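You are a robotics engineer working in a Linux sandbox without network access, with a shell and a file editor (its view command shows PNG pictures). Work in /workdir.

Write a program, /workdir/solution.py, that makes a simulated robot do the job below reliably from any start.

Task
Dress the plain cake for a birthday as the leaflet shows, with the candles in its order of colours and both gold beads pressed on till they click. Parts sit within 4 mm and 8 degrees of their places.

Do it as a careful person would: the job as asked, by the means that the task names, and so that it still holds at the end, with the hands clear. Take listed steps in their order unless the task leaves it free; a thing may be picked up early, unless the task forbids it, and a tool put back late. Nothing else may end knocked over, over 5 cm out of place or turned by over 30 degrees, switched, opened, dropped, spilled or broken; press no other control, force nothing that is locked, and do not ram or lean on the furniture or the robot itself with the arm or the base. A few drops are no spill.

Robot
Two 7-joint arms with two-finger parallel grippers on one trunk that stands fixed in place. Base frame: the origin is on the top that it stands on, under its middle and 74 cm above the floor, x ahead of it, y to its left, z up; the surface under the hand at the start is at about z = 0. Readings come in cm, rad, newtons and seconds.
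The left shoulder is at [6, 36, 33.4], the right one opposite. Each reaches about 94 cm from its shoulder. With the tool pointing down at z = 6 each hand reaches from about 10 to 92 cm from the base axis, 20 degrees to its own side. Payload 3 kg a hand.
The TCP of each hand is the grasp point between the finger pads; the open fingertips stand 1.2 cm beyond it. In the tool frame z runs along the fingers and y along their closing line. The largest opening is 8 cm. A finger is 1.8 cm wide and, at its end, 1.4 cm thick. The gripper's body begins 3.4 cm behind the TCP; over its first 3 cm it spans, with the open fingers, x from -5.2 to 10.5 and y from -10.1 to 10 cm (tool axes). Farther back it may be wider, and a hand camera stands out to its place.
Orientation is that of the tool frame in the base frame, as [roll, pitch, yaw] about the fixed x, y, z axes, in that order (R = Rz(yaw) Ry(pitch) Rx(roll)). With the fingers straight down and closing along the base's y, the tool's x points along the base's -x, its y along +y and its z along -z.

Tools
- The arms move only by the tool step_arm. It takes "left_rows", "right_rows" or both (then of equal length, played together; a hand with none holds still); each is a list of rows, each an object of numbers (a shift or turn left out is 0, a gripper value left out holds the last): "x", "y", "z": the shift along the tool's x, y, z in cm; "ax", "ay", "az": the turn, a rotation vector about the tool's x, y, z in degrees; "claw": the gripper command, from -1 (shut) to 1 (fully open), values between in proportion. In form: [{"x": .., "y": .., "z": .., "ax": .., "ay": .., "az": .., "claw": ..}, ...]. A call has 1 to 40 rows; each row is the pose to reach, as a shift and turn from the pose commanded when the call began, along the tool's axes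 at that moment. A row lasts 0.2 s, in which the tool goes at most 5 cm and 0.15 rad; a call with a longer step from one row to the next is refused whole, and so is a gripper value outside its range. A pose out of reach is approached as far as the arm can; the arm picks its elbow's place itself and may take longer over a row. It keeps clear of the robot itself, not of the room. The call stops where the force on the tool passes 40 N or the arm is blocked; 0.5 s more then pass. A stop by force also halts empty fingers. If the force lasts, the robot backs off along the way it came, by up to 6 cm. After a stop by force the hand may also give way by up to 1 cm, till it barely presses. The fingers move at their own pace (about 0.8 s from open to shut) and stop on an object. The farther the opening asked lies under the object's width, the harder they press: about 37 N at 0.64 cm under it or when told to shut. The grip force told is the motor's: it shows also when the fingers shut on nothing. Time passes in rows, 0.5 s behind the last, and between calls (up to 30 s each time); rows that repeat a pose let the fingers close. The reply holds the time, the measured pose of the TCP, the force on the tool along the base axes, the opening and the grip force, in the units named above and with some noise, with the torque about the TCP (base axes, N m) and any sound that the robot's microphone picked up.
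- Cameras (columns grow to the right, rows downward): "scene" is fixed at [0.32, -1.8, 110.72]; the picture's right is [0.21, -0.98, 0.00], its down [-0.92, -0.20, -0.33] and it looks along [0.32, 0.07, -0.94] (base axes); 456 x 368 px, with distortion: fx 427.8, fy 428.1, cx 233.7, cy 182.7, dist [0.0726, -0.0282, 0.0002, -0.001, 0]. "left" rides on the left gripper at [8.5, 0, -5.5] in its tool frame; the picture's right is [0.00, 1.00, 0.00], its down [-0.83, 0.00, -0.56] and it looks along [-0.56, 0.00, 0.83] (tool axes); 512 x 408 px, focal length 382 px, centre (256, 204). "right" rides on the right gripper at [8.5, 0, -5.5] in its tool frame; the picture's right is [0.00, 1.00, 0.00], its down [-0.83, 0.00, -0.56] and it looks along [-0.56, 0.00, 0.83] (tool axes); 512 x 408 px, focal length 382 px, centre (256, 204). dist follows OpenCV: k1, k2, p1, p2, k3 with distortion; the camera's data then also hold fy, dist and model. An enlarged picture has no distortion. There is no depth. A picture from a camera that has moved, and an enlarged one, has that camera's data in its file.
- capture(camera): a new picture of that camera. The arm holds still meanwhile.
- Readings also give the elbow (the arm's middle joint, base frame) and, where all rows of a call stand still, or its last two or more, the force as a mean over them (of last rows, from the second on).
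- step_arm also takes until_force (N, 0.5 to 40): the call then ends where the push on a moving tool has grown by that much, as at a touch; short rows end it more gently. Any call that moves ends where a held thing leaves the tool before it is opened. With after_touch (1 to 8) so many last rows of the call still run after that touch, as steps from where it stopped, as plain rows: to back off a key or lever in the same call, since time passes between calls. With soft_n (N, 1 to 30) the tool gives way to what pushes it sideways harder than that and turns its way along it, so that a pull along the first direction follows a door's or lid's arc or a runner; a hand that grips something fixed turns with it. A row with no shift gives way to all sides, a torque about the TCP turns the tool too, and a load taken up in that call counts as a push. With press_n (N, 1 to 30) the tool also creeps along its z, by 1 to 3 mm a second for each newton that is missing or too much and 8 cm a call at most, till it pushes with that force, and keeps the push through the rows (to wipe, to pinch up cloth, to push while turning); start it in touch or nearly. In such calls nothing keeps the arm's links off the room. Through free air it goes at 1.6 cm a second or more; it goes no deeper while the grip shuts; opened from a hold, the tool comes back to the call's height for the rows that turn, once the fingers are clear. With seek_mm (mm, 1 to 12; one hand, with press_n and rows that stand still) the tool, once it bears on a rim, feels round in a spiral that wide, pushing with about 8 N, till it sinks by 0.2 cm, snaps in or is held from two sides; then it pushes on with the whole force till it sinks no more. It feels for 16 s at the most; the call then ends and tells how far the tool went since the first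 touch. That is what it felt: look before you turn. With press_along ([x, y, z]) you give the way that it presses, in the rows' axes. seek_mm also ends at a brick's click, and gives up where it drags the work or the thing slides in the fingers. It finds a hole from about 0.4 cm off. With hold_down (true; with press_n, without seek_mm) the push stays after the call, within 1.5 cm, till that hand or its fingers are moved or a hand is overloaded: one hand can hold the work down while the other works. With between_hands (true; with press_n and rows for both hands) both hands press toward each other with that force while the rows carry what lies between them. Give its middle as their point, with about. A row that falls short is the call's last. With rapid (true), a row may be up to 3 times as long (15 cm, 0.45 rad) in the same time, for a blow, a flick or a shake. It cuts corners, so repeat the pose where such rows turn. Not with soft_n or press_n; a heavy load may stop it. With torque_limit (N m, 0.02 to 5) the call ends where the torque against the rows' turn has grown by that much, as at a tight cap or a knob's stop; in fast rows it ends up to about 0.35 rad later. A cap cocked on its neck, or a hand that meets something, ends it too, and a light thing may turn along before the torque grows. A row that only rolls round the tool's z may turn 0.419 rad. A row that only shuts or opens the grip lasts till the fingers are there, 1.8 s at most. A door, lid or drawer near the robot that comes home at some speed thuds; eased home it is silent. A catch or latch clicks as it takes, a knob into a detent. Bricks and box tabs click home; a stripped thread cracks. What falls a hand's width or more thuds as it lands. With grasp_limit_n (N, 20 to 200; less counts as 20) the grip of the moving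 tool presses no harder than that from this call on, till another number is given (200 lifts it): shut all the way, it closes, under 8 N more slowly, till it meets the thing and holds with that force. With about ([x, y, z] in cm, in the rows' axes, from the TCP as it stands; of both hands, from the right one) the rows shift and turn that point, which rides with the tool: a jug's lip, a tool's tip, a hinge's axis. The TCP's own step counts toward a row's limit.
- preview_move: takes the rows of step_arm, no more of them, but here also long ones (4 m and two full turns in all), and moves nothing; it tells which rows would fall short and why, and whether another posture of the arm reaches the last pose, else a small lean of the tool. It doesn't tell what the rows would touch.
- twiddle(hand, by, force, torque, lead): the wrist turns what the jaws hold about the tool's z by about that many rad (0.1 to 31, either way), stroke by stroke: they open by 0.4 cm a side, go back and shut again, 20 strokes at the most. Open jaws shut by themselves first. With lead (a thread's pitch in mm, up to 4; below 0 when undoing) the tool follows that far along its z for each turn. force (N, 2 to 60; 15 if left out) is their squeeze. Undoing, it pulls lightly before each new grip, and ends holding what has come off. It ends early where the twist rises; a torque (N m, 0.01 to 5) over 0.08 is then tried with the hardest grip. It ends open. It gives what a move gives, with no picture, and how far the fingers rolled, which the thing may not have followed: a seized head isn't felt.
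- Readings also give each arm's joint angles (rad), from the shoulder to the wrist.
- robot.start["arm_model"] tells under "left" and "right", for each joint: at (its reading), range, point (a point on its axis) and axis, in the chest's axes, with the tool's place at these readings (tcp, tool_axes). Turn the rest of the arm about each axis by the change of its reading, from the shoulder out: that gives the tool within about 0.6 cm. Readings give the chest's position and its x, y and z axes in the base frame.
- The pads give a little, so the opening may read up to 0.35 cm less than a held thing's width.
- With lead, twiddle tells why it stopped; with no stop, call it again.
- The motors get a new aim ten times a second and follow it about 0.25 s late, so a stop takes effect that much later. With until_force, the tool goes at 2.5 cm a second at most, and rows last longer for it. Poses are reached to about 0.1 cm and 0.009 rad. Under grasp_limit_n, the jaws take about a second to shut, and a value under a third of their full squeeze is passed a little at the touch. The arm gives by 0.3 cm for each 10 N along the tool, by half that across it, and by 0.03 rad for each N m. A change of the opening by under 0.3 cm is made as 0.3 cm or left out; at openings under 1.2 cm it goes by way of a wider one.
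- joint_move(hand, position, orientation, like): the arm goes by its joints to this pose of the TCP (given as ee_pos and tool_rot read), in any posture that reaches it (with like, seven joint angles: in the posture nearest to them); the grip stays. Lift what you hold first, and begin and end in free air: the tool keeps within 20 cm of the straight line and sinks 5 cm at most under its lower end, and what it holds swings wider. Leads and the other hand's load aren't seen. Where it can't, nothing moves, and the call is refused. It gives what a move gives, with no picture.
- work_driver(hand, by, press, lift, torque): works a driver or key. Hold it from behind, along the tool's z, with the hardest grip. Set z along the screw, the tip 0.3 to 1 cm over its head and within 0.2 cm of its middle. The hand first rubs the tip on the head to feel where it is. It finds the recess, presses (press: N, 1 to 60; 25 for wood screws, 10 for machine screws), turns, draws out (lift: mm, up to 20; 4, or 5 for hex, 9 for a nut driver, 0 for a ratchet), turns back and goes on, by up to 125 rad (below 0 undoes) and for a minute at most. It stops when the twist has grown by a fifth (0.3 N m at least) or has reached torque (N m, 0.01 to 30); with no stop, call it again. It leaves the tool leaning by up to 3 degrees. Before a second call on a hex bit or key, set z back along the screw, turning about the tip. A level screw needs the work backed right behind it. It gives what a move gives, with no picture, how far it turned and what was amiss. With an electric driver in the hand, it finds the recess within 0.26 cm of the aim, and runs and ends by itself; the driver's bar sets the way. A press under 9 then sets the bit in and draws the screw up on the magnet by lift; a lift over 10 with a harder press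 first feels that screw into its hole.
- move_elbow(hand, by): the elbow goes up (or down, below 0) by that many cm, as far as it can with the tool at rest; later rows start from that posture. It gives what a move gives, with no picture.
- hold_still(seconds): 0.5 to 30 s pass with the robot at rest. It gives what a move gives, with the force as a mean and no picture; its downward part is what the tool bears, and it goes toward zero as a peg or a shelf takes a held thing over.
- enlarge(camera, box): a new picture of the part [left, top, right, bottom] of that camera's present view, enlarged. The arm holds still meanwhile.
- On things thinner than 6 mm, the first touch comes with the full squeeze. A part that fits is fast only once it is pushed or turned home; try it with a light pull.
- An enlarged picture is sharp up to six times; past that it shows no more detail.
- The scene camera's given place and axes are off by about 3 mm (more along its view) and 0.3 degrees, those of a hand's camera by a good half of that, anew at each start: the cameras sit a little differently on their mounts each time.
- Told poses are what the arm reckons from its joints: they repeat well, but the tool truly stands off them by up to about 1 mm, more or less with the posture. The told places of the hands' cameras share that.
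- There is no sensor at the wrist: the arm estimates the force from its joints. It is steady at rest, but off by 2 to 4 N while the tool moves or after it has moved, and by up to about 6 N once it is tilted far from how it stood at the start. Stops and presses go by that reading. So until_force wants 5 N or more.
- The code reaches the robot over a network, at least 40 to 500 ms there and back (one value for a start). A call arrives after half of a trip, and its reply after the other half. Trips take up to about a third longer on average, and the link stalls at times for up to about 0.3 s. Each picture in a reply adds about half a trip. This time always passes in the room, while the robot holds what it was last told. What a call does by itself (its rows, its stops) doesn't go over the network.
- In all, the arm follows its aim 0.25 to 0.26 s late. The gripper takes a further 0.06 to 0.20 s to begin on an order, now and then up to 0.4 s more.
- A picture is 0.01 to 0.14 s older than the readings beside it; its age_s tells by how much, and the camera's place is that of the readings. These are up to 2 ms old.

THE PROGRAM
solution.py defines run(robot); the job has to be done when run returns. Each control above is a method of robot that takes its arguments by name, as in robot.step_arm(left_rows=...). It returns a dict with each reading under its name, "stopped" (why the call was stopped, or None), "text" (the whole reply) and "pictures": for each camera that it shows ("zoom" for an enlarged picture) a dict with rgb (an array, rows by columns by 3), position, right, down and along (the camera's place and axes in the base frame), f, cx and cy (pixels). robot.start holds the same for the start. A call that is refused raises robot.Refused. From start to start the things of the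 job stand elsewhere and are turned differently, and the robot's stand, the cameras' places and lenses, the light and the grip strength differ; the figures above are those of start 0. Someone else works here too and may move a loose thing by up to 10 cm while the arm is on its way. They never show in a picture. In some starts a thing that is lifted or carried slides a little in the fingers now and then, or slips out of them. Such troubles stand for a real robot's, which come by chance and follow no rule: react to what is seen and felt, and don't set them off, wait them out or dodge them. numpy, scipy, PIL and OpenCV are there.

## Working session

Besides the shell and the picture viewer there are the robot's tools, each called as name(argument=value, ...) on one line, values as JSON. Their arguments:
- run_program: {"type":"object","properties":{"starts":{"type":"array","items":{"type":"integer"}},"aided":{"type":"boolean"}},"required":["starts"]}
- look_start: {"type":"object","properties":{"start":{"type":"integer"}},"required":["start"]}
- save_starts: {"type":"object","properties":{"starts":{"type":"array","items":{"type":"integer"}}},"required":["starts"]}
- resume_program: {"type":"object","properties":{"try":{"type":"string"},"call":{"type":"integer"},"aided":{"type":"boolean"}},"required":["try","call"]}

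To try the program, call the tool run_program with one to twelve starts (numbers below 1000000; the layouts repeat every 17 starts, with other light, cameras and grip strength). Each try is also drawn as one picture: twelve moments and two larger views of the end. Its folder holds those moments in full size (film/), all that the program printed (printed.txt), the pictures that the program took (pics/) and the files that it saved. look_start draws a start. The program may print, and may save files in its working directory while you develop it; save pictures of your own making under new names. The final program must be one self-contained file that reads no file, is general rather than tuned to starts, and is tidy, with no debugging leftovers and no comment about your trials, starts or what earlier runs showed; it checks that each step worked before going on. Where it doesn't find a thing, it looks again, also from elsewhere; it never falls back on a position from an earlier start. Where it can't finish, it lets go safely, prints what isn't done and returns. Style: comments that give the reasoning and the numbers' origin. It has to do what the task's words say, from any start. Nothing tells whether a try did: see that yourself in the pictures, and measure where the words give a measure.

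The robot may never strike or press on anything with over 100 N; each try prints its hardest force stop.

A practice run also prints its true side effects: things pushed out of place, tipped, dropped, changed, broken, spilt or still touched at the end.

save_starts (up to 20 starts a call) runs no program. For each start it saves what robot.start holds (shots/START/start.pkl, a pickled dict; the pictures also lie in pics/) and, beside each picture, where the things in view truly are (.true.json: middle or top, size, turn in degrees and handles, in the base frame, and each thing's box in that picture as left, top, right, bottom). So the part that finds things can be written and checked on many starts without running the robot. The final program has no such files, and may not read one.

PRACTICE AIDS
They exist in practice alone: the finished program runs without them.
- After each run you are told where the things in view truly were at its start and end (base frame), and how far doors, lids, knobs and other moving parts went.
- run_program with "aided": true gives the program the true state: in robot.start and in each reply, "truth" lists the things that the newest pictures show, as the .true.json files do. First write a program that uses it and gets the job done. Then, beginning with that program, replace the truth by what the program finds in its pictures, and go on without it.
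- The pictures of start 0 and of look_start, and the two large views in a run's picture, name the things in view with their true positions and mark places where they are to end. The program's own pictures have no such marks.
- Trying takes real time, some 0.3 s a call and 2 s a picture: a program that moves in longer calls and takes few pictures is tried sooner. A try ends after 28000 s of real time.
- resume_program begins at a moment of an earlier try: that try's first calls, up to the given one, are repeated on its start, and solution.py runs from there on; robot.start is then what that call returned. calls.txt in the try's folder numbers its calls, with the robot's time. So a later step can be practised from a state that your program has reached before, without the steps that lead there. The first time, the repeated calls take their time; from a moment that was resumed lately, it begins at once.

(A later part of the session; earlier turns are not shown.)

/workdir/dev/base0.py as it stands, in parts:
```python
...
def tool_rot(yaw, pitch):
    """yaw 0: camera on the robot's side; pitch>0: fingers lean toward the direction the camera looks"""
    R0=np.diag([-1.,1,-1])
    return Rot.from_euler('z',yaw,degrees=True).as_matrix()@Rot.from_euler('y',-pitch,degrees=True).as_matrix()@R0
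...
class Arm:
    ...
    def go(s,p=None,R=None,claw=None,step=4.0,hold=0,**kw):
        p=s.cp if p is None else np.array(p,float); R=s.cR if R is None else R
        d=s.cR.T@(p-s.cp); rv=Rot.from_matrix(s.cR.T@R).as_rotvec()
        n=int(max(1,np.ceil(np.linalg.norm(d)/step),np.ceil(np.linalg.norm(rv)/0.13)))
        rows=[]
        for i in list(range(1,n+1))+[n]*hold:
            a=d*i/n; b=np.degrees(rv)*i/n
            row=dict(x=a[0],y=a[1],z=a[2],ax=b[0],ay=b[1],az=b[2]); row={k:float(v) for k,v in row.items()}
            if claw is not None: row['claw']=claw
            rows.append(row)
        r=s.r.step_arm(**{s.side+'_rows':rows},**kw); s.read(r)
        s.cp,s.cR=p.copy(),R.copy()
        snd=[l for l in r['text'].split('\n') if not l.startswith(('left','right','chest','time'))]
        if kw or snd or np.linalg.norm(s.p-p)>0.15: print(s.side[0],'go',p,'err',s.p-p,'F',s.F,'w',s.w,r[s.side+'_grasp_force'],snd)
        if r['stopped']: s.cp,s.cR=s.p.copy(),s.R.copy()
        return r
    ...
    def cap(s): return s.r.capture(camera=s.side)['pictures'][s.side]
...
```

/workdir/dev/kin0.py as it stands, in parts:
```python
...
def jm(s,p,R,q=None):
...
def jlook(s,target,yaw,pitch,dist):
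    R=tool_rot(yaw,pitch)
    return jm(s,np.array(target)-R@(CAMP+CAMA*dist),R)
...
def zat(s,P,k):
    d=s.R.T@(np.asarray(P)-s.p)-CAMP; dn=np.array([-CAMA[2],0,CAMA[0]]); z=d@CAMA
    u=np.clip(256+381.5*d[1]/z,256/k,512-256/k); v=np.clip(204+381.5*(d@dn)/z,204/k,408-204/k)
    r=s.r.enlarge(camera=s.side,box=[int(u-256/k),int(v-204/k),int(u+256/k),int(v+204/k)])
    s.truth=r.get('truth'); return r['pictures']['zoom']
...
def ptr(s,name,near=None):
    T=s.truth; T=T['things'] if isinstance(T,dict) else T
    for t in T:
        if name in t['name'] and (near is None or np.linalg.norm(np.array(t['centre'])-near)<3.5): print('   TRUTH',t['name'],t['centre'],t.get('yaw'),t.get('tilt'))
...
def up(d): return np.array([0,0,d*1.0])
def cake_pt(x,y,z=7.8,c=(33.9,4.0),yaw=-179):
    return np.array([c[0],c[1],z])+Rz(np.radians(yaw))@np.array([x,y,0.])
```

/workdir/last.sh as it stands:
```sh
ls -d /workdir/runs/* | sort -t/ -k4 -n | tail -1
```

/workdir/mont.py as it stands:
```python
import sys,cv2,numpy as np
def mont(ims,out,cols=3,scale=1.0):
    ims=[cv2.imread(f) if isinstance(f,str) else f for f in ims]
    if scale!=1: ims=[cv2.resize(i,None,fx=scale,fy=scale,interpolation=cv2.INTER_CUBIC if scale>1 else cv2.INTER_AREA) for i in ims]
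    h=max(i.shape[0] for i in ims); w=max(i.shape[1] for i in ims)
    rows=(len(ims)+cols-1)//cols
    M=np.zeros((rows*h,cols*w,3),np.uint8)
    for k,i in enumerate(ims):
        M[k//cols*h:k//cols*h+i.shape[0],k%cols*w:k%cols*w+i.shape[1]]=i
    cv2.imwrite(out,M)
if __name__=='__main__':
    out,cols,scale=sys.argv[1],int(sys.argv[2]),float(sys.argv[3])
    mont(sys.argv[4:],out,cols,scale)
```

resume_program(try="007_start0", call=44, aided=true)

```text
start 0: the program crashed; ended at 93 s after 22 calls; force stops 0; side effects: none; picture: runs/008_start0/film.png
truly, at the start (base frame, cm): iced plain cake middle [33.9, 4.0, 3.8], turned -179.0 degrees; candle holder middle [42.9, 35.9, 1.9], turned -160.0 degrees; red candle middle [38.5, 27.1, 4.4], turned -90.0 degrees; candle holder middle [45.7, 39.6, 2.7], turned -57.0 degrees; yellow candle middle [38.5, 40.3, 4.4], turned -90.0 degrees; candle holder middle [29.2, 48.9, 1.9], turned -16.0 degrees; green candle middle [38.5, 22.7, 4.4], turned -90.0 degrees; candle holder middle [32.0, 24.9, 1.9], turned 97.0 degrees; blue candle middle [38.5, 31.5, 4.4], turned -90.0 degrees; candle holder middle [46.3, 23.3, 2.7], turned -150.0 degrees; purple candle middle [38.5, 35.9, 4.4], turned -90.0 degrees; banner pole middle [43.3, -19.6, 8.4], turned -83.0 degrees; banner pole middle [44.6, -29.6, 8.4], turned -83.0 degrees; birthday banner middle [31.2, -35.1, 2.3], turned 15.0 degrees; pole bead middle [20.5, -20.1, 0.9], turned 62.0 degrees; pole bead middle [46.7, -39.4, 0.9], turned 80.0 degrees
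truly, at the end (base frame, cm): iced plain cake middle [33.9, 4.0, 3.8], turned -179.0 degrees; red candle middle [38.5, 27.1, 4.4], turned -90.0 degrees; candle holder middle [45.7, 39.6, 2.7], turned -57.0 degrees; candle holder middle [29.2, 48.9, 1.9], turned -16.0 degrees; green candle middle [38.5, 22.7, 4.4], turned -90.0 degrees; candle holder middle [32.0, 24.9, 1.9], turned 97.0 degrees; candle holder middle [46.3, 23.3, 2.7], turned -150.0 degrees; banner pole middle [40.0, 0.5, 12.7], turned -81.0 degrees; banner pole middle [27.9, 0.3, 12.7], turned -81.0 degrees; birthday banner middle [34.0, 0.4, 17.5], turned 1.0 degrees; pole bead middle [20.5, -20.1, 0.9], turned 62.0 degrees; pole bead middle [46.7, -39.4, 0.9], turned 80.0 degrees; candle board middle [34.5, 31.5, 1.6], turned -90.0 degrees; banner board middle [37.0, -25.4, 1.6], turned -83.0 degrees; birthday cake leaflet middle [62.3, -0.5, 13.3], turned -92.0 degrees; checked tea towel middle [35.7, 57.4, 2.2], its own corners [[27.4, 64.6, 0.5], [27.4, 51.4, 0.5], [42.9, 50.6, 4.0], [39.9, 64.6, 0.6]], 21% lying open
r go [ 31.2 -35.1   3. ] err [ 0.01  0.03 -0.04] F [-0.4  0.7  1.7] w 0.31 22.1 []
   TRUTH banner pole [40.0, 0.5, 12.7] -81.0 0
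   TRUTH banner pole [27.9, 0.3, 12.7] -81.0 1
   TRUTH birthday banner [34.0, 0.4, 23.7] 1.0 0
r go [33.95  0.38 21.9 ] err [-0.02  0.    0.01] F [-0.2  0.9  4.6] w 0.31 22.1 []
r go [33.95  0.38 21.1 ] err [ 0.02 -0.01 -0.01] F [-0.3 -0.3  4.4] w 0.31 22.3 []
r go [33.95  0.38 20.3 ] err [ 0.03 -0.02  0.05] F [-0.5 -0.6  4.1] w 0.31 22.2 []
r go [33.95  0.38 19.5 ] err [-0.03 -0.04  0.04] F [0.1 0.2 3.5] w 0.31 22.1 []
r go [33.95  0.38 18.7 ] err [-0.01 -0.03  0.  ] F [1.5 1.2 2.8] w 0.31 22.4 []
   TRUTH banner pole [40.0, 0.5, 12.7] -81.0 0
   TRUTH banner pole [27.9, 0.3, 12.7] -81.0 0
   TRUTH birthday banner [34.0, 0.4, 17.5] 1.0 0
Traceback (most recent call last):
  File "solution.py", line 133, in run
    Rr.jm(b+up(8),R); Rr.go(b,step=2); Rr.go(claw=-1,hold=5,grasp_limit_n=35); Rr.go(b+up(8)); Rr.cap(); Rr.zat(Rr.p,3); Rr.ptr('bead',Rr.p); print(Rr.p)
    ~~~~~^^^^^^^^^^^
  File "solution.py", line 82, in jm
    if q is None: raise RuntimeError('NO IK %s %s'%(s.side,p))
                  ^^^^^^^^^^^^^^^^^^^^^^^^^^^^^^^^^^^^^^^^^^^^
RuntimeError: NO IK right [ 20.5  -20.1    9.55]
```

```bash
cd /workdir; D=$(sh last.sh); P=$D/pics; echo $D; head -c 1800 $D/printed.txt; ls $P | grep png | tr '\n' ' '; python3 mont.py v/a.png 4 0.7 $(ls $P/*.png | grep -v 000_)
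```

```text
/workdir/runs/008_start0
r go [ 31.2 -35.1   3. ] err [ 0.01  0.03 -0.04] F [-0.4  0.7  1.7] w 0.31 22.1 []
   TRUTH banner pole [40.0, 0.5, 12.7] -81.0 0
   TRUTH banner pole [27.9, 0.3, 12.7] -81.0 1
   TRUTH birthday banner [34.0, 0.4, 23.7] 1.0 0
r go [33.95  0.38 21.9 ] err [-0.02  0.    0.01] F [-0.2  0.9  4.6] w 0.31 22.1 []
r go [33.95  0.38 21.1 ] err [ 0.02 -0.01 -0.01] F [-0.3 -0.3  4.4] w 0.31 22.3 []
r go [33.95  0.38 20.3 ] err [ 0.03 -0.02  0.05] F [-0.5 -0.6  4.1] w 0.31 22.2 []
r go [33.95  0.38 19.5 ] err [-0.03 -0.04  0.04] F [0.1 0.2 3.5] w 0.31 22.1 []
r go [33.95  0.38 18.7 ] err [-0.01 -0.03  0.  ] F [1.5 1.2 2.8] w 0.31 22.4 []
   TRUTH banner pole [40.0, 0.5, 12.7] -81.0 0
   TRUTH banner pole [27.9, 0.3, 12.7] -81.0 0
   TRUTH birthday banner [34.0, 0.4, 17.5] 1.0 0
Traceback (most recent call last):
  File "solution.py", line 133, in run
    Rr.jm(b+up(8),R); Rr.go(b,step=2); Rr.go(claw=-1,hold=5,grasp_limit_n=35); Rr.go(b+up(8)); Rr.cap(); Rr.zat(Rr.p,3); Rr.ptr('bead',Rr.p); print(Rr.p)
    ~~~~~^^^^^^^^^^^
  File "solution.py", line 82, in jm
    if q is None: raise RuntimeError('NO IK %s %s'%(s.side,p))
                  ^^^^^^^^^^^^^^^^^^^^^^^^^^^^^^^^^^^^^^^^^^^^
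RuntimeError: NO IK right [ 20.5  -20.1    9.55]
062_right.png 066_right.png 067_zoom.png 069_zoom.png 070_zoom.png 080_zoom.png 
```

View /workdir/v/a.png

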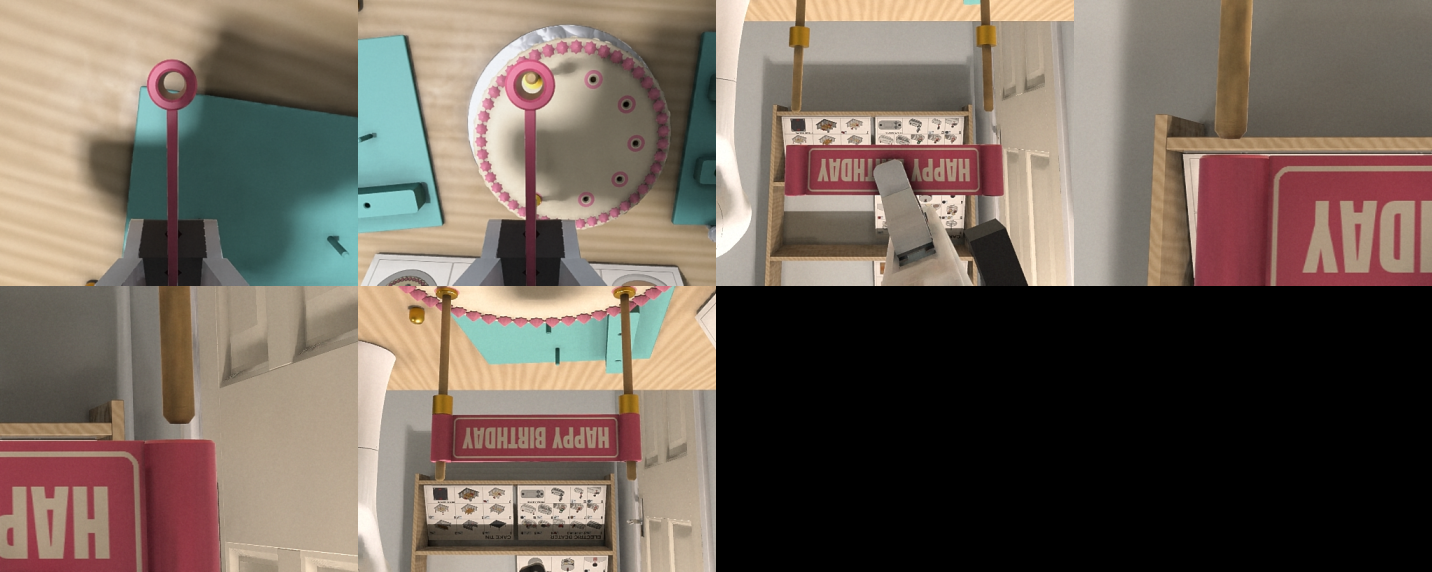

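```bash
cd /workdir; tail -4 runs/008_start0/calls.txt; cat dev/base0.py dev/kin0.py > solution.py; cat >> solution.py <<'EOF'
def run(robot):
    L=Arm(robot,'left'); Rr=Arm(robot,'right')
    top=20.2
    R=tool_rot(47,-38)
    b=np.array([20.5,-20.1,1.6])
    Rr.jm([24,-18,28],R)
    Rr.jm(b+up(8),R); Rr.go(claw=0,hold=3); Rr.zat(b,3); Rr.go(b,step=2); Rr.go(claw=-1,hold=5,grasp_limit_n=35); Rr.go(b+up(8)); Rr.cap(); Rr.zat(Rr.p,3); Rr.ptr('bead',Rr.p); print(Rr.p)
    Rr.jm([24,-18,28],R)
    t=np.array([27.9,0.35,top+1.6])
    R=tool_rot(150,-38)
    Rr.jm(t+up(6),R); Rr.cap(); Rr.go(t+up(0.3),hold=2); L.zat(t-up(1),6); L.ptr('bead',t)
    for j in range(8):
        r=Rr.go(Rr.cp-up(0.3),step=0.1,hold=3,until_force=25)
        if j%2: L.zat(t-up(1),6); L.ptr('bead',t)
        if r['stopped']: break
    Rr.go(claw=-0.2,hold=4); Rr.go(Rr.cp+up(8)); L.zat(t-up(1),6); L.ptr('bead',t)
EOF
```

```text
63 89.0 s step_arm
64 90.2 s step_arm
65 90.3 s enlarge
66 92.9 s joint_move
```

resume_program(try="008_start0", call=64, aided=true)

```text
start 0: the program ran to its end; ended at 130 s after 29 calls; force stops 0; side effects: none; picture: runs/009_start0/film.png
truly, at the start (base frame, cm): iced plain cake middle [33.9, 4.0, 3.8], turned -179.0 degrees; candle holder middle [42.9, 35.9, 1.9], turned -160.0 degrees; red candle middle [38.5, 27.1, 4.4], turned -90.0 degrees; candle holder middle [45.7, 39.6, 2.7], turned -57.0 degrees; yellow candle middle [38.5, 40.3, 4.4], turned -90.0 degrees; candle holder middle [29.2, 48.9, 1.9], turned -16.0 degrees; green candle middle [38.5, 22.7, 4.4], turned -90.0 degrees; candle holder middle [32.0, 24.9, 1.9], turned 97.0 degrees; blue candle middle [38.5, 31.5, 4.4], turned -90.0 degrees; candle holder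 middle [46.3, 23.3, 2.7], turned -150.0 degrees; purple candle middle [38.5, 35.9, 4.4], turned -90.0 degrees; banner pole middle [43.3, -19.6, 8.4], turned -83.0 degrees; banner pole middle [44.6, -29.6, 8.4], turned -83.0 degrees; birthday banner middle [31.2, -35.1, 2.3], turned 15.0 degrees; pole bead middle [20.5, -20.1, 0.9], turned 62.0 degrees; pole bead middle [46.7, -39.4, 0.9], turned 80.0 degrees
truly, at the end (base frame, cm): iced plain cake middle [33.9, 4.0, 3.8], turned -179.0 degrees; red candle middle [38.5, 27.1, 4.4], turned -90.0 degrees; candle holder middle [29.2, 48.9, 1.9], turned -16.0 degrees; green candle middle [38.5, 22.7, 4.4], turned -90.0 degrees; candle holder middle [32.0, 24.9, 1.9], turned 97.0 degrees; candle holder middle [46.3, 23.3, 2.7], turned -150.0 degrees; banner pole middle [40.0, 0.5, 12.7], turned -78.0 degrees; banner pole middle [28.0, 0.3, 12.7], turned -96.0 degrees; birthday banner middle [34.0, 0.4, 17.5], turned 1.0 degrees; pole bead middle [20.9, -29.4, 0.9], turned 61.0 degrees; pole bead middle [46.7, -39.4, 0.9], turned 80.0 degrees; candle board middle [34.5, 31.5, 1.6], turned -90.0 degrees; birthday cake leaflet middle [62.3, -0.5, 13.3], turned -92.0 degrees; banner board middle [37.0, -25.4, 1.6], turned -83.0 degrees; checked tea towel middle [35.7, 57.4, 2.2], its own corners [[27.4, 64.6, 0.5], [27.4, 51.4, 0.5], [42.9, 50.6, 4.0], [39.9, 64.6, 0.6]], 21% lying open; small blue tray middle [35.5, 57.5, 2.0], turned -90.0 degrees
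r go [ 20.5 -20.1   1.6] err [ 0.   -0.02 -0.05] F [ 0.  -0.4  2.5] w 0.0 28.3 []
[ 20.45 -20.08   9.55]
r go [27.9   0.35 21.8 ] err [0.   0.03 0.02] F [-2.4 -1.5 -1.3] w 0.0 28.6 []
r go [27.9   0.35 21.5 ] err [ 0.01 -0.05  0.06] F [-0.4 -1.2  6.4] w 0.0 28.4 []
r go [27.9   0.35 21.2 ] err [-0.01  0.01  0.08] F [0.1 0.4 3.3] w 0.0 28.7 []
r go [27.9   0.35 20.9 ] err [-0.02  0.    0.18] F [-0.1  0.1  7.1] w 0.0 28.8 []
r go [27.9   0.35 20.6 ] err [-0.02  0.09  0.38] F [-0.5  0.1 10.9] w 0.0 29.3 []
r go [27.9   0.35 20.3 ] err [0.01 0.13 0.58] F [-0.9  0.7 16. ] w 0.0 29.0 []
r go [27.9   0.35 20.  ] err [0.05 0.23 0.81] F [-0.6 -0.1 21.6] w 0.0 28.5 []
r go [27.9   0.35 19.7 ] err [0.   0.33 1.04] F [-0.4  0.4 27.1] w 0.0 28.5 []
r go [27.9   0.35 19.7 ] err [-0.03  0.47  1.42] F [ 0.7  0.7 -0.3] w 3.2 0.0 []
```

```bash
cd /workdir; D=$(sh last.sh); P=$D/pics; echo $D; ls $P | grep png | tr '\n' ' '; python3 mont.py v/a.png 4 0.7 $(ls $P/*.png | grep -v 000_)
```

```text
/workdir/runs/009_start0
086_zoom.png 091_right.png 092_zoom.png 096_right.png 098_zoom.png 102_zoom.png 106_zoom.png 109_zoom.png 113_zoom.png 117_zoom.png 
```

View /workdir/v/a.png

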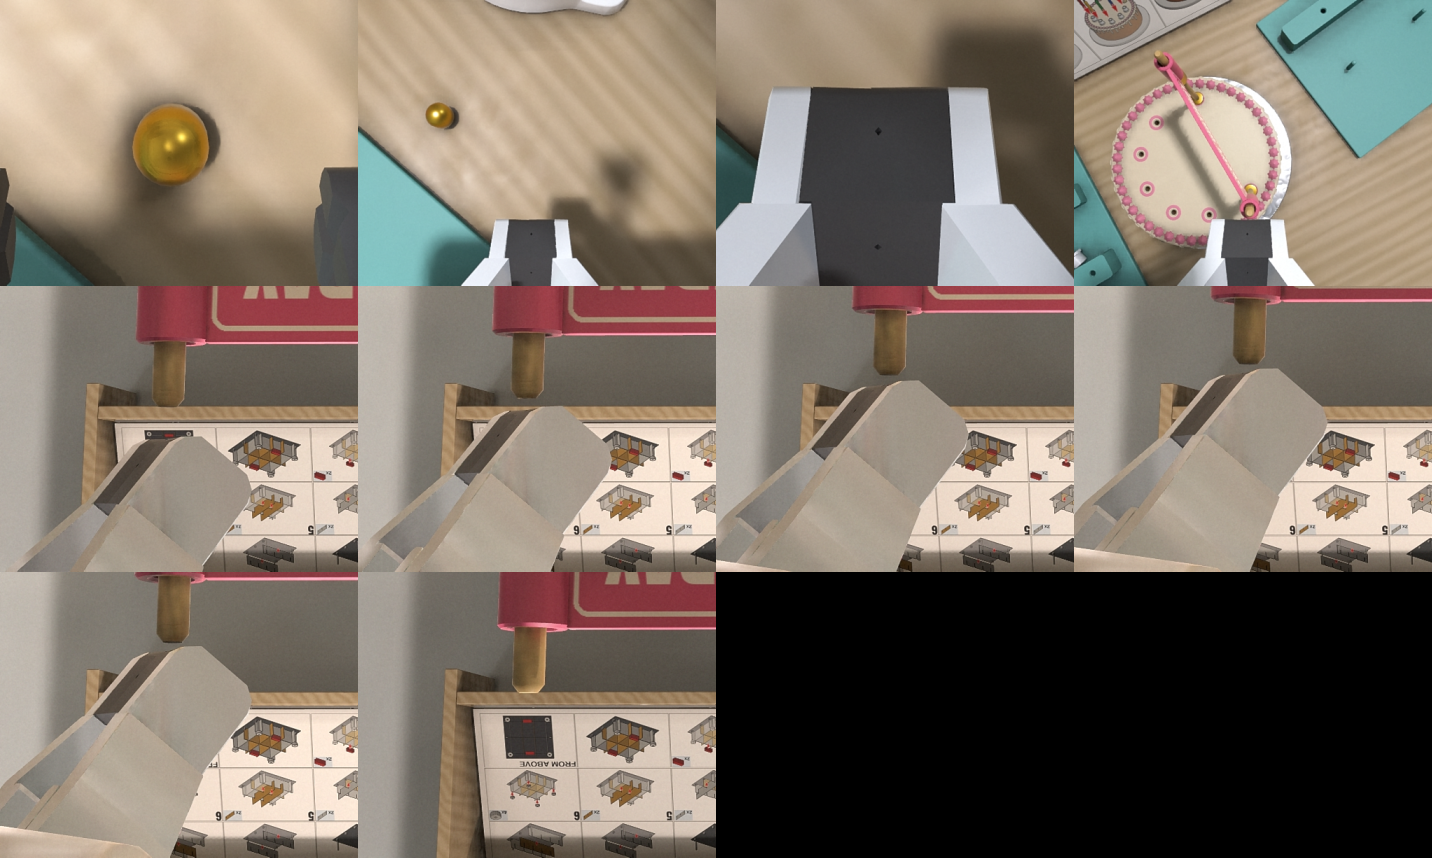

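```bash
cd /workdir; sed -n 65,76p runs/009_start0/calls.txt | tr '\n' ';'; cat dev/base0.py dev/kin0.py > solution.py; cat >> solution.py <<'EOF'
def run(robot):
    L=Arm(robot,'left'); Rr=Arm(robot,'right')
    top=20.2
    R=tool_rot(24,-45)
    b=np.array([20.9,-29.4,1.45])
    Rr.jm(b+up(6),R); Rr.go(claw=0,hold=3); Rr.go(b,step=2); Rr.go(claw=-1,hold=5,grasp_limit_n=35); Rr.go(b+up(6)); Rr.cap(); Rr.zat(Rr.p,3); Rr.ptr('bead',Rr.p); print(Rr.p)
    Rr.jm([26,-18,28],R)
    t=np.array([27.9,0.35,top+1.45])
    R=tool_rot(150,-45)
    Rr.jm(t+up(6),R); Rr.cap(); Rr.go(t+up(0.3),hold=2); L.zat(t-up(1),6); L.ptr('bead',t)
    for j in range(12):
        r=Rr.go(Rr.cp-up(0.25),step=0.1,hold=3,until_force=25)
        if j%2: L.zat(t-up(1),6); L.ptr('bead',t)
        if r['stopped'] or Rr.F[2]>26 or 'click' in r['text']: break
    L.zat(t-up(1),6); L.ptr('bead',t)
    Rr.go(claw=-0.2,hold=4); Rr.go(Rr.cp+up(8)); L.zat(t-up(1),6); L.ptr('bead',t)
EOF
```

```text
65 92.0 s joint_move;66 93.7 s joint_move;67 95.4 s step_arm;68 95.6 s enlarge;69 97.2 s step_arm;70 99.7 s step_arm;71 100.8 s step_arm;72 101.0 s capture;73 101.3 s enlarge;74 103.1 s joint_move;75 105.3 s joint_move;76 105.5 s capture;
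```

resume_program(try="009_start0", call=71, aided=true)

```text
start 0: the program ran to its end; ended at 139 s after 29 calls; force stops 1, the hardest at 40 N; side effects: none; picture: runs/010_start0/film.png
truly, at the start (base frame, cm): iced plain cake middle [33.9, 4.0, 3.8], turned -179.0 degrees; candle holder middle [42.9, 35.9, 1.9], turned -160.0 degrees; red candle middle [38.5, 27.1, 4.4], turned -90.0 degrees; candle holder middle [45.7, 39.6, 2.7], turned -57.0 degrees; yellow candle middle [38.5, 40.3, 4.4], turned -90.0 degrees; candle holder middle [29.2, 48.9, 1.9], turned -16.0 degrees; green candle middle [38.5, 22.7, 4.4], turned -90.0 degrees; candle holder middle [32.0, 24.9, 1.9], turned 97.0 degrees; blue candle middle [38.5, 31.5, 4.4], turned -90.0 degrees; candle holder middle [46.3, 23.3, 2.7], turned -150.0 degrees; purple candle middle [38.5, 35.9, 4.4], turned -90.0 degrees; banner pole middle [43.3, -19.6, 8.4], turned -83.0 degrees; banner pole middle [44.6, -29.6, 8.4], turned -83.0 degrees; birthday banner middle [31.2, -35.1, 2.3], turned 15.0 degrees; pole bead middle [20.5, -20.1, 0.9], turned 62.0 degrees; pole bead middle [46.7, -39.4, 0.9], turned 80.0 degrees
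truly, at the end (base frame, cm): iced plain cake middle [34.0, 4.1, 3.8], turned -179.0 degrees; red candle middle [38.5, 27.1, 4.4], turned -90.0 degrees; candle holder middle [29.2, 48.9, 1.9], turned -16.0 degrees; green candle middle [38.5, 22.7, 4.4], turned -90.0 degrees; candle holder middle [32.0, 24.9, 1.9], turned 97.0 degrees; candle holder middle [46.3, 23.3, 2.7], turned -150.0 degrees; banner pole middle [40.1, 0.6, 12.7], turned -81.0 degrees; banner pole middle [28.0, 0.4, 12.7], turned -80.0 degrees; birthday banner middle [34.0, 0.5, 17.5], turned 1.0 degrees; pole bead middle [28.0, 0.4, 20.2], turned -172.0 degrees; pole bead middle [46.7, -39.4, 0.9], turned 80.0 degrees; candle board middle [34.5, 31.5, 1.6], turned -90.0 degrees; birthday cake leaflet middle [62.3, -0.5, 13.3], turned -92.0 degrees; banner board middle [37.0, -25.4, 1.6], turned -83.0 degrees; checked tea towel middle [35.7, 57.4, 2.2], its own corners [[27.4, 64.6, 0.5], [27.4, 51.4, 0.5], [42.9, 50.6, 4.0], [39.9, 64.6, 0.6]], 21% lying open; small blue tray middle [35.5, 57.5, 2.0], turned -90.0 degrees
r go [ 20.9  -29.4    1.45] err [-0.1  -0.02  0.07] F [1.6 0.8 3.3] w 4.01 0.0 ['stops so far: 1, the hardest at 40 N', 'stopped in row 4 (right hand): the force on the tool passed its limit at 40 N (the readings are from after the stop); the commanded pose is now the measured one']
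r go [ 20.8  -29.42   1.52] err [0.02 0.   0.  ] F [1.6 0.9 3.3] w 1.56 37.5 ['stops so far: 1, the hardest at 40 N']
r go [ 20.9  -29.4    7.45] err [-0.01  0.01 -0.01] F [2.1 1.9 2.3] w 1.56 37.1 ['stops so far: 1, the hardest at 40 N']
   TRUTH pole bead [21.0, -29.4, 6.8] 61.0 0
[ 20.89 -29.39   7.44]
r go [27.9   0.35 21.95] err [ 0.01  0.03 -0.02] F [-1.2  1.9  2.4] w 1.56 37.6 ['stops so far: 1, the hardest at 40 N']
   TRUTH pole bead [27.9, 0.4, 21.3] -173.0 1
r go [27.9   0.35 21.7 ] err [0.04 0.05 0.04] F [-0.7  2.2  2.3] w 1.56 37.4 ['stops so far: 1, the hardest at 40 N']
r go [27.9   0.35 21.45] err [0.04 0.05 0.01] F [-0.1  2.3  2.5] w 1.56 36.7 ['stops so far: 1, the hardest at 40 N']
   TRUTH pole bead [27.9, 0.4, 20.8] -173.0 1
r go [27.9   0.35 21.2 ] err [0.01 0.04 0.03] F [-1.   3.   2.5] w 1.56 36.8 ['stops so far: 1, the hardest at 40 N']
r go [27.9   0.35 20.95] err [0.02 0.03 0.01] F [-1.2  3.   4.3] w 1.56 36.9 ['stops so far: 1, the hardest at 40 N']
   TRUTH pole bead [27.9, 0.4, 20.3] -173.0 1
r go [27.9   0.35 20.7 ] err [0.01 0.02 0.04] F [-0.9  3.4  5.1] w 1.56 37.2 ['stops so far: 1, the hardest at 40 N']
r go [27.9   0.35 20.45] err [-0.04  0.03  0.08] F [-0.9  3.6  5.7] w 1.56 37.0 ['stops so far: 1, the hardest at 40 N']
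   TRUTH pole bead [27.8, 0.4, 19.9] -173.0 1
r go [27.9   0.35 20.2 ] err [-0.02  0.01  0.12] F [-1.1  2.9  8.6] w 1.56 37.1 ['stops so far: 1, the hardest at 40 N']
r go [27.9   0.35 19.95] err [-0.02  0.23  0.82] F [-0.2  1.8 24.7] w 1.56 37.2 ['heard: snap', 'stops so far: 1, the hardest at 40 N']
   TRUTH pole bead [27.8, 0.6, 20.1] -173.0 0
r go [27.9   0.35 19.7 ] err [-0.06  0.35  1.06] F [-0.6  1.7 29.3] w 1.56 37.2 ['stops so far: 1, the hardest at 40 N']
   TRUTH pole bead [27.8, 0.7, 20.1] -173.0 1
r go [27.9   0.35 19.7 ] err [-0.06  0.36  1.09] F [ 0.7  1.5 -0.7] w 3.26 0.1 ['stops so far: 1, the hardest at 40 N']
r go [27.9   0.35 27.7 ] err [ 0.02 -0.07 -0.01] F [-0.2  1.7 -0.2] w 3.26 0.0 ['stops so far: 1, the hardest at 40 N']
   TRUTH pole bead [28.0, 0.4, 20.2] -172.0 0
```

```bash
cd /workdir; D=$(sh last.sh); P=$D/pics; echo $D; ls $P | grep png | tr '\n' ' '; python3 mont.py v/a.png 4 0.7 $(ls $P/*.png | grep -v 000_)
```

```text
/workdir/runs/010_start0
099_right.png 100_zoom.png 104_right.png 106_zoom.png 109_zoom.png 113_zoom.png 117_zoom.png 120_zoom.png 122_zoom.png 126_zoom.png 
```

View /workdir/v/a.png

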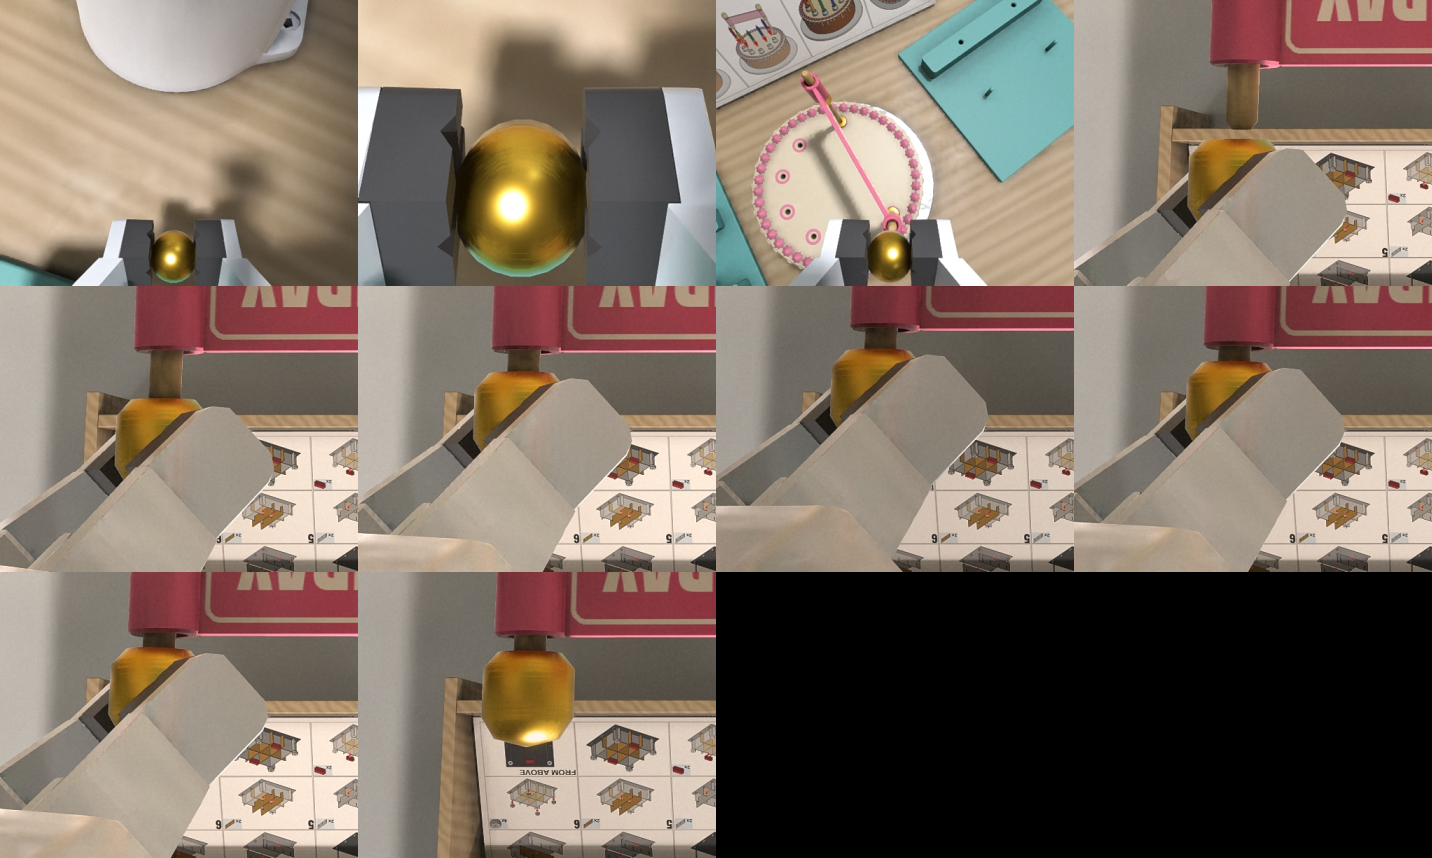

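```bash
cd /workdir; tail -2 runs/010_start0/calls.txt; sed -i "s/'chest','time'/'chest','time','stops so'/" dev/base0.py; cat dev/base0.py dev/kin0.py > solution.py; cat >> solution.py <<'EOF'
def run(robot):
    L=Arm(robot,'left'); Rr=Arm(robot,'right')
    Rr.jm([36,-25,35],tool_rot(90,0)); L.jm([42,25,30],tool_rot(-45,0))
    # upright holder by the cup, hand-over head on
    h=np.array([46.3,23.3,0.8+2.5+0.15+1.2]); R=tool_rot(0,0)
    L.jm(h+up(12),R); L.go(claw=0,hold=3); L.go(h+up(1),step=2); L.go(h,step=0.5); L.go(claw=-1,hold=5,grasp_limit_n=25); L.go(h+up(12)); L.cap(); L.zat(L.p-up(2),3); L.ptr('holder',L.p)
    H=np.array([42,0,38.]); RL=tool_rot(-90,75); ax=RL[:,2]
    L.jm([42,15,36],tool_rot(-90,30)); L.jm(H,RL)
    RR=tool_rot(90,105); g=H+ax*(1.2+0.15+0.3+0.2+1.2)
    Rr.jm(g+ax*7,RR); Rr.go(claw=-0.3,hold=3); Rr.cap()
    Rr.go(g,step=1,hold=1); Rr.cap(); Rr.go(claw=-1,hold=5,grasp_limit_n=25); print(L.F,Rr.F); L.go(claw=-0.2,hold=5); L.go(H-ax*8); Rr.cap(); Rr.ptr('holder',Rr.p) if Rr.zat(Rr.p+ax,3) else 0; print(Rr.p)
    # take it back with a lean of 25 degrees
    RL2=tool_rot(-90,50); c=H+ax*1.35; p=c-RL2@np.array([0.5,0,1.35])*0-ax*1.55
    L.jm(p-ax*7,RL2); L.cap(); L.go(p,step=1,hold=1); L.go(claw=-1,hold=5,grasp_limit_n=25); Rr.go(claw=-0.3,hold=5); Rr.go(g+ax*8); L.cap(); L.zat(L.p+ax*2,3); L.ptr('holder',L.p); print(L.p)
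    Rr.jm([36,-25,38],tool_rot(90,30))
    L.jm([38,15,30],tool_rot(90,-25))
    t=cake_pt(0,-6.25,7.5,c=(34.0,4.1)); R=tool_rot(90,-25)
    Rr.jlook(t+up(1),130,15,36)
    L.jm(t+up(1.85+2.2+1.5),R); L.cap(); L.zat(t+up(1.5),2.5); L.ptr('holder',t+up(3))
    L.go(t+up(1.85+2.2+0.2),hold=1); L.zat(t,3)
    L.go(t+up(1.85+0.3),step=0.2,hold=2,until_force=6); L.go(claw=-0.3,hold=4); L.go(L.cp+up(6)); L.zat(t+up(1),3); L.ptr('holder',t)
    c=np.array([38.5,22.7,6.3]); R=tool_rot(90,-20)
    L.jm([38,20,25],R); L.jm(c+up(8),R); L.go(c,step=1); L.go(claw=-1,hold=5,grasp_limit_n=25); L.go(c+up(10),step=2); L.cap(); L.zat(L.p-up(4),2.5); L.ptr('candle',L.p)
    L.jm(t+up(5.5+1.5+1.5),R); L.zat(t+up(2),3); L.go(t+up(5.5+1.5+0.2),hold=1);  L.zat(t+up(2),4)
    for j in range(5):
        r=L.go(L.cp-up(0.3),step=0.15,hold=2,until_force=6)
        if r['stopped']: break
    L.go(claw=-0.3,hold=4); L.go(L.cp+up(6)); L.zat(t+up(3),2); L.ptr('candle',t+up(3))
EOF
```

```text
99 138.9 s step_arm
100 139.1 s enlarge
```

resume_program(try="010_start0", call=100, aided=true)

```text
start 0: the program ran to its end; ended at 234 s after 61 calls; force stops 1, the hardest at 40 N; side effects: none; picture: runs/011_start0/film.png
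truly, at the start (base frame, cm): iced plain cake middle [33.9, 4.0, 3.8], turned -179.0 degrees; candle holder middle [42.9, 35.9, 1.9], turned -160.0 degrees; red candle middle [38.5, 27.1, 4.4], turned -90.0 degrees; candle holder middle [45.7, 39.6, 2.7], turned -57.0 degrees; yellow candle middle [38.5, 40.3, 4.4], turned -90.0 degrees; candle holder middle [29.2, 48.9, 1.9], turned -16.0 degrees; green candle middle [38.5, 22.7, 4.4], turned -90.0 degrees; candle holder middle [32.0, 24.9, 1.9], turned 97.0 degrees; blue candle middle [38.5, 31.5, 4.4], turned -90.0 degrees; candle holder middle [46.3, 23.3, 2.7], turned -150.0 degrees; purple candle middle [38.5, 35.9, 4.4], turned -90.0 degrees; banner pole middle [43.3, -19.6, 8.4], turned -83.0 degrees; banner pole middle [44.6, -29.6, 8.4], turned -83.0 degrees; birthday banner middle [31.2, -35.1, 2.3], turned 15.0 degrees; pole bead middle [20.5, -20.1, 0.9], turned 62.0 degrees; pole bead middle [46.7, -39.4, 0.9], turned 80.0 degrees
truly, at the end (base frame, cm): iced plain cake middle [34.0, 4.1, 3.8], turned -179.0 degrees; candle holder middle [42.9, 35.8, 1.9], turned -160.0 degrees; red candle middle [38.5, 27.1, 4.4], turned -90.0 degrees; candle holder middle [45.7, 39.6, 2.7], turned -58.0 degrees; yellow candle middle [38.5, 40.3, 4.4], turned -90.0 degrees; candle holder middle [29.2, 48.9, 1.9], turned -16.0 degrees; green candle middle [38.5, 22.7, 4.4], turned -105.0 degrees; candle holder middle [32.0, 24.9, 1.9], turned 96.0 degrees; blue candle middle [38.5, 31.5, 4.4], turned -90.0 degrees; candle holder middle [33.9, 10.3, 7.3], turned -59.0 degrees; purple candle middle [38.5, 35.9, 4.4], turned -90.0 degrees; banner pole middle [40.1, 0.6, 12.7], turned -81.0 degrees; banner pole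 middle [28.0, 0.4, 12.7], turned -80.0 degrees; birthday banner middle [34.0, 0.5, 17.5], turned 1.0 degrees; pole bead middle [28.0, 0.4, 20.2], turned -172.0 degrees; birthday cake leaflet middle [62.3, -0.5, 13.3], turned -92.0 degrees
l go [46.3  23.3   4.65] err [-0.04  0.01  0.01] F [-0.7 -1.3 -1.2] w 1.56 22.0 []
   TRUTH candle holder [46.3, 23.3, 14.7] -150.0 1
r go [42.    -2.946 37.211] err [-0.02   0.016 -0.011] F [ 2.  -0.5  2.8] w 0.41 23.9 []
[-3.1  0.   1.2] [ 2.  -0.5  2.8]
   TRUTH candle holder [42.0, -1.9, 37.5] 157.0 75
[41.98 -2.93 37.2 ]
l go [42.     0.193 38.052] err [-0.05  -0.003  0.038] F [-2.   1.4  2.1] w 1.56 22.0 []
   TRUTH candle holder [42.0, -1.9, 37.5] 156.0 75
[41.95  0.19 38.09]
   TRUTH candle holder [33.9, 10.4, 10.8] -60.0 0
l go [33.891 10.349  9.65 ] err [ 0.019 -0.009  0.04 ] F [-1.5 -0.1  1.4] w 1.56 21.7 []
   TRUTH candle holder [33.9, 10.3, 7.3] -59.0 0
l go [38.5 22.7  6.3] err [-0.03  0.04  0.02] F [-1.9  0.7  0.4] w 0.99 22.6 []
l go [38.5 22.7 16.3] err [-0.06  0.   -2.72] F [-1.4 -0.1 -0.4] w 0.0 21.6 ['stopped in row 4 (left hand): the held thing left the tool; the commanded pose is now the measured one']
l go [33.891 10.349 14.4  ] err [0.009 0.021 0.02 ] F [-2.2 -1.   0. ] w 0.0 21.9 []
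l go [33.891 10.349 14.1  ] err [0.009 0.021 0.   ] F [-0.8  0.4  0.6] w 0.0 21.9 []
l go [33.891 10.349 13.8  ] err [0.019 0.021 0.   ] F [-2.  -0.9 -0.2] w 0.0 21.8 []
l go [33.891 10.349 13.5  ] err [-0.031 -0.029 -0.01 ] F [-1.6 -1.1  1. ] w 0.0 21.8 []
l go [33.891 10.349 13.2  ] err [-0.031 -0.019 -0.01 ] F [-1.  -1.   0.4] w 0.0 21.1 []
   TRUTH candle holder [33.9, 10.3, 7.3] -59.0 0
```

```bash
cd /workdir; D=$(sh last.sh); P=$D/pics; echo $D; ls $P | grep png | tr '\n' ' '; python3 mont.py v/a.png 4 0.7 $(ls $P/*.png | grep -v 000_)
```

```text
/workdir/runs/011_start0
127_zoom.png 138_left.png 139_zoom.png 146_right.png 148_right.png 153_right.png 154_zoom.png 156_left.png 162_left.png 163_zoom.png 169_left.png 170_zoom.png 172_zoom.png 176_zoom.png 183_left.png 184_zoom.png 186_zoom.png 189_zoom.png 198_zoom.png 
```

View /workdir/v/a.png

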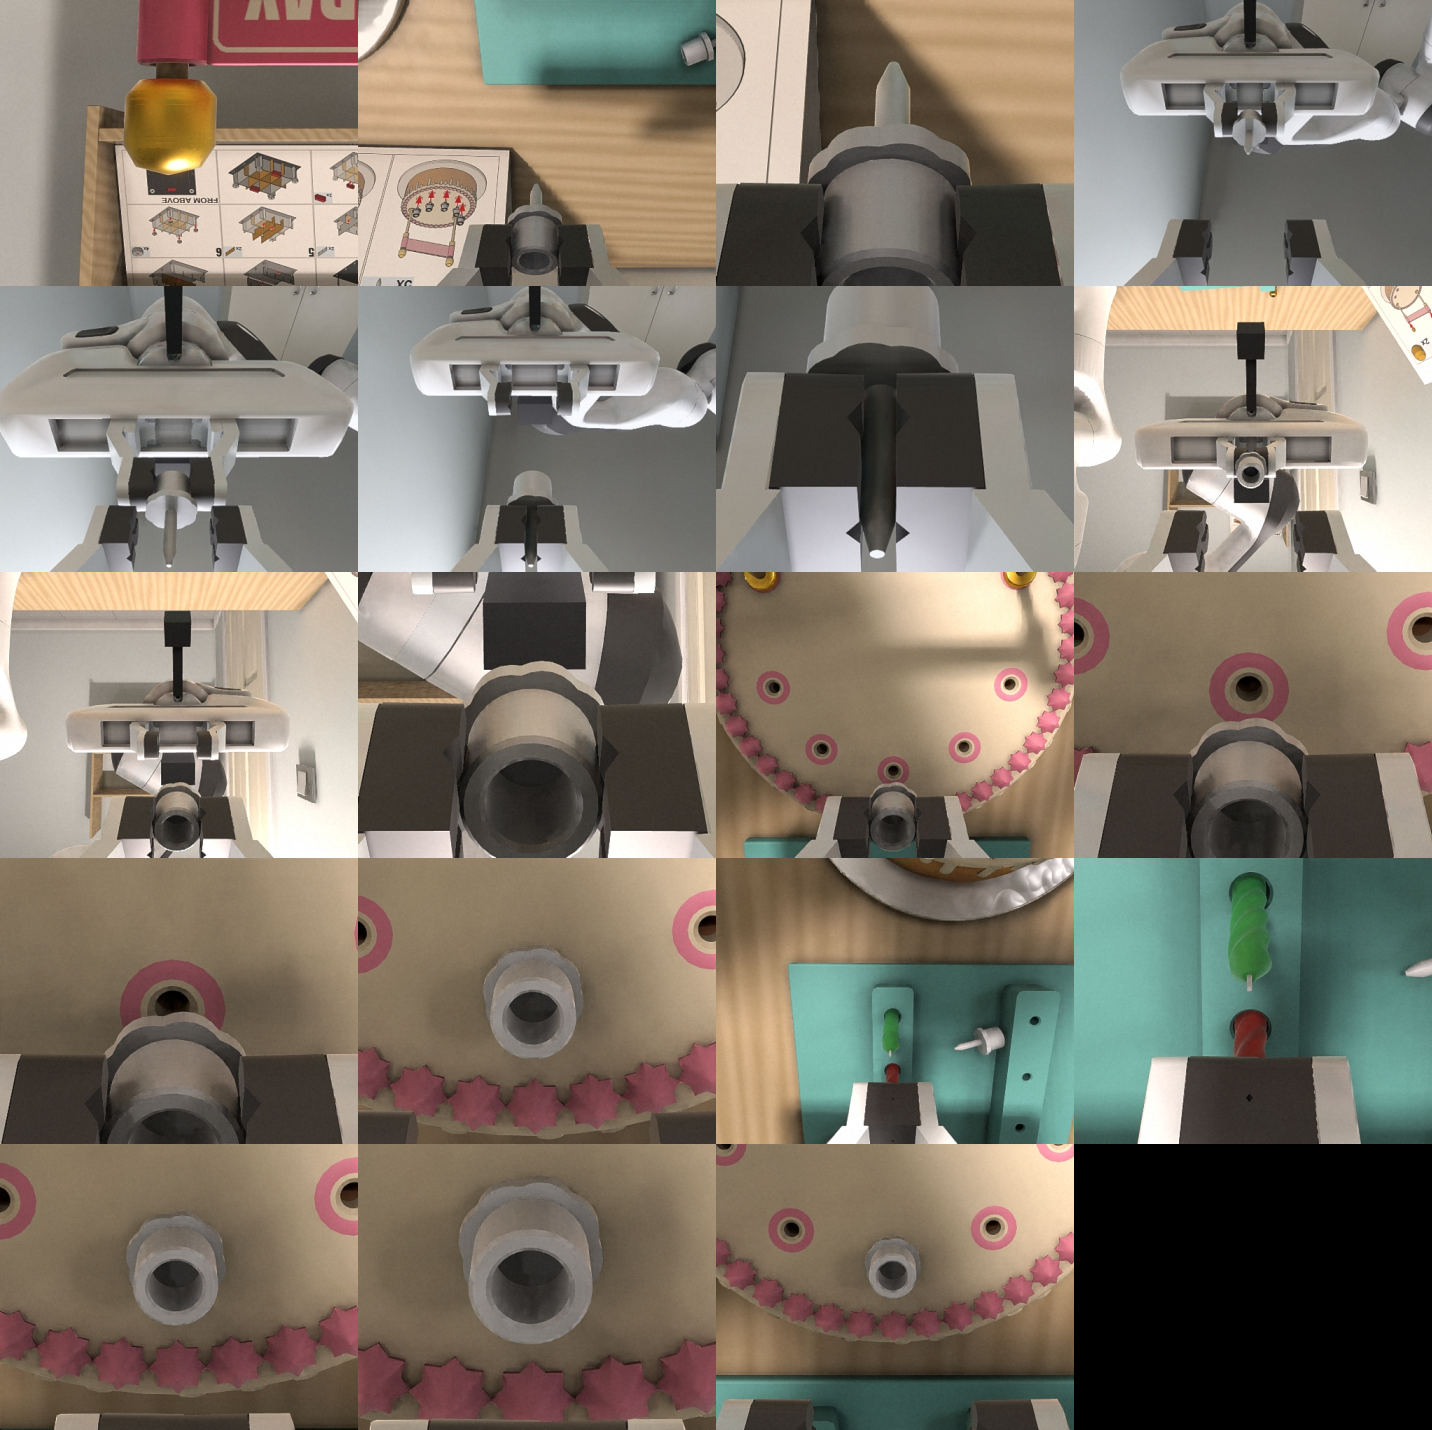

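```bash
cd /workdir; tail -1 runs/011_start0/calls.txt; cat dev/base0.py dev/kin0.py > solution.py; cat >> solution.py <<'EOF'
def run(robot):
    L=Arm(robot,'left'); Rr=Arm(robot,'right')
    t=cake_pt(0,-6.25,7.5,c=(34.0,4.1))
    c=np.array([38.5,22.7,6.3]); R=tool_rot(90,-20)
    L.jm([38,20,25],R); L.jm(c+up(8),R); L.go(c,step=1); L.go(claw=-1,hold=5,grasp_limit_n=25); L.zat(L.p,2);  L.go(c+up(10),step=2); L.cap(); L.zat(L.p-up(4),2.5); L.ptr('candle',L.p)
    Rr.jlook(t+up(3),130,35,36)
    L.jm(t+up(5.5+1.5+1.5),R); L.zat(t+up(2),3); Rr.zat(t+up(5),4); L.ptr('candle',t+up(4)); L.go(t+up(5.5+1.5+0.2),hold=1);  L.zat(t+up(2),4); Rr.zat(t+up(2),6)
    for j in range(5):
        r=L.go(L.cp-up(0.3),step=0.15,hold=2,until_force=6)
        if r['stopped']: break
    L.go(claw=-0.3,hold=4); L.go(L.cp+up(6)); L.zat(t+up(3),2); L.ptr('candle',t+up(3)); Rr.zat(t+up(4),4)
EOF
```

```text
161 234.1 s enlarge
```

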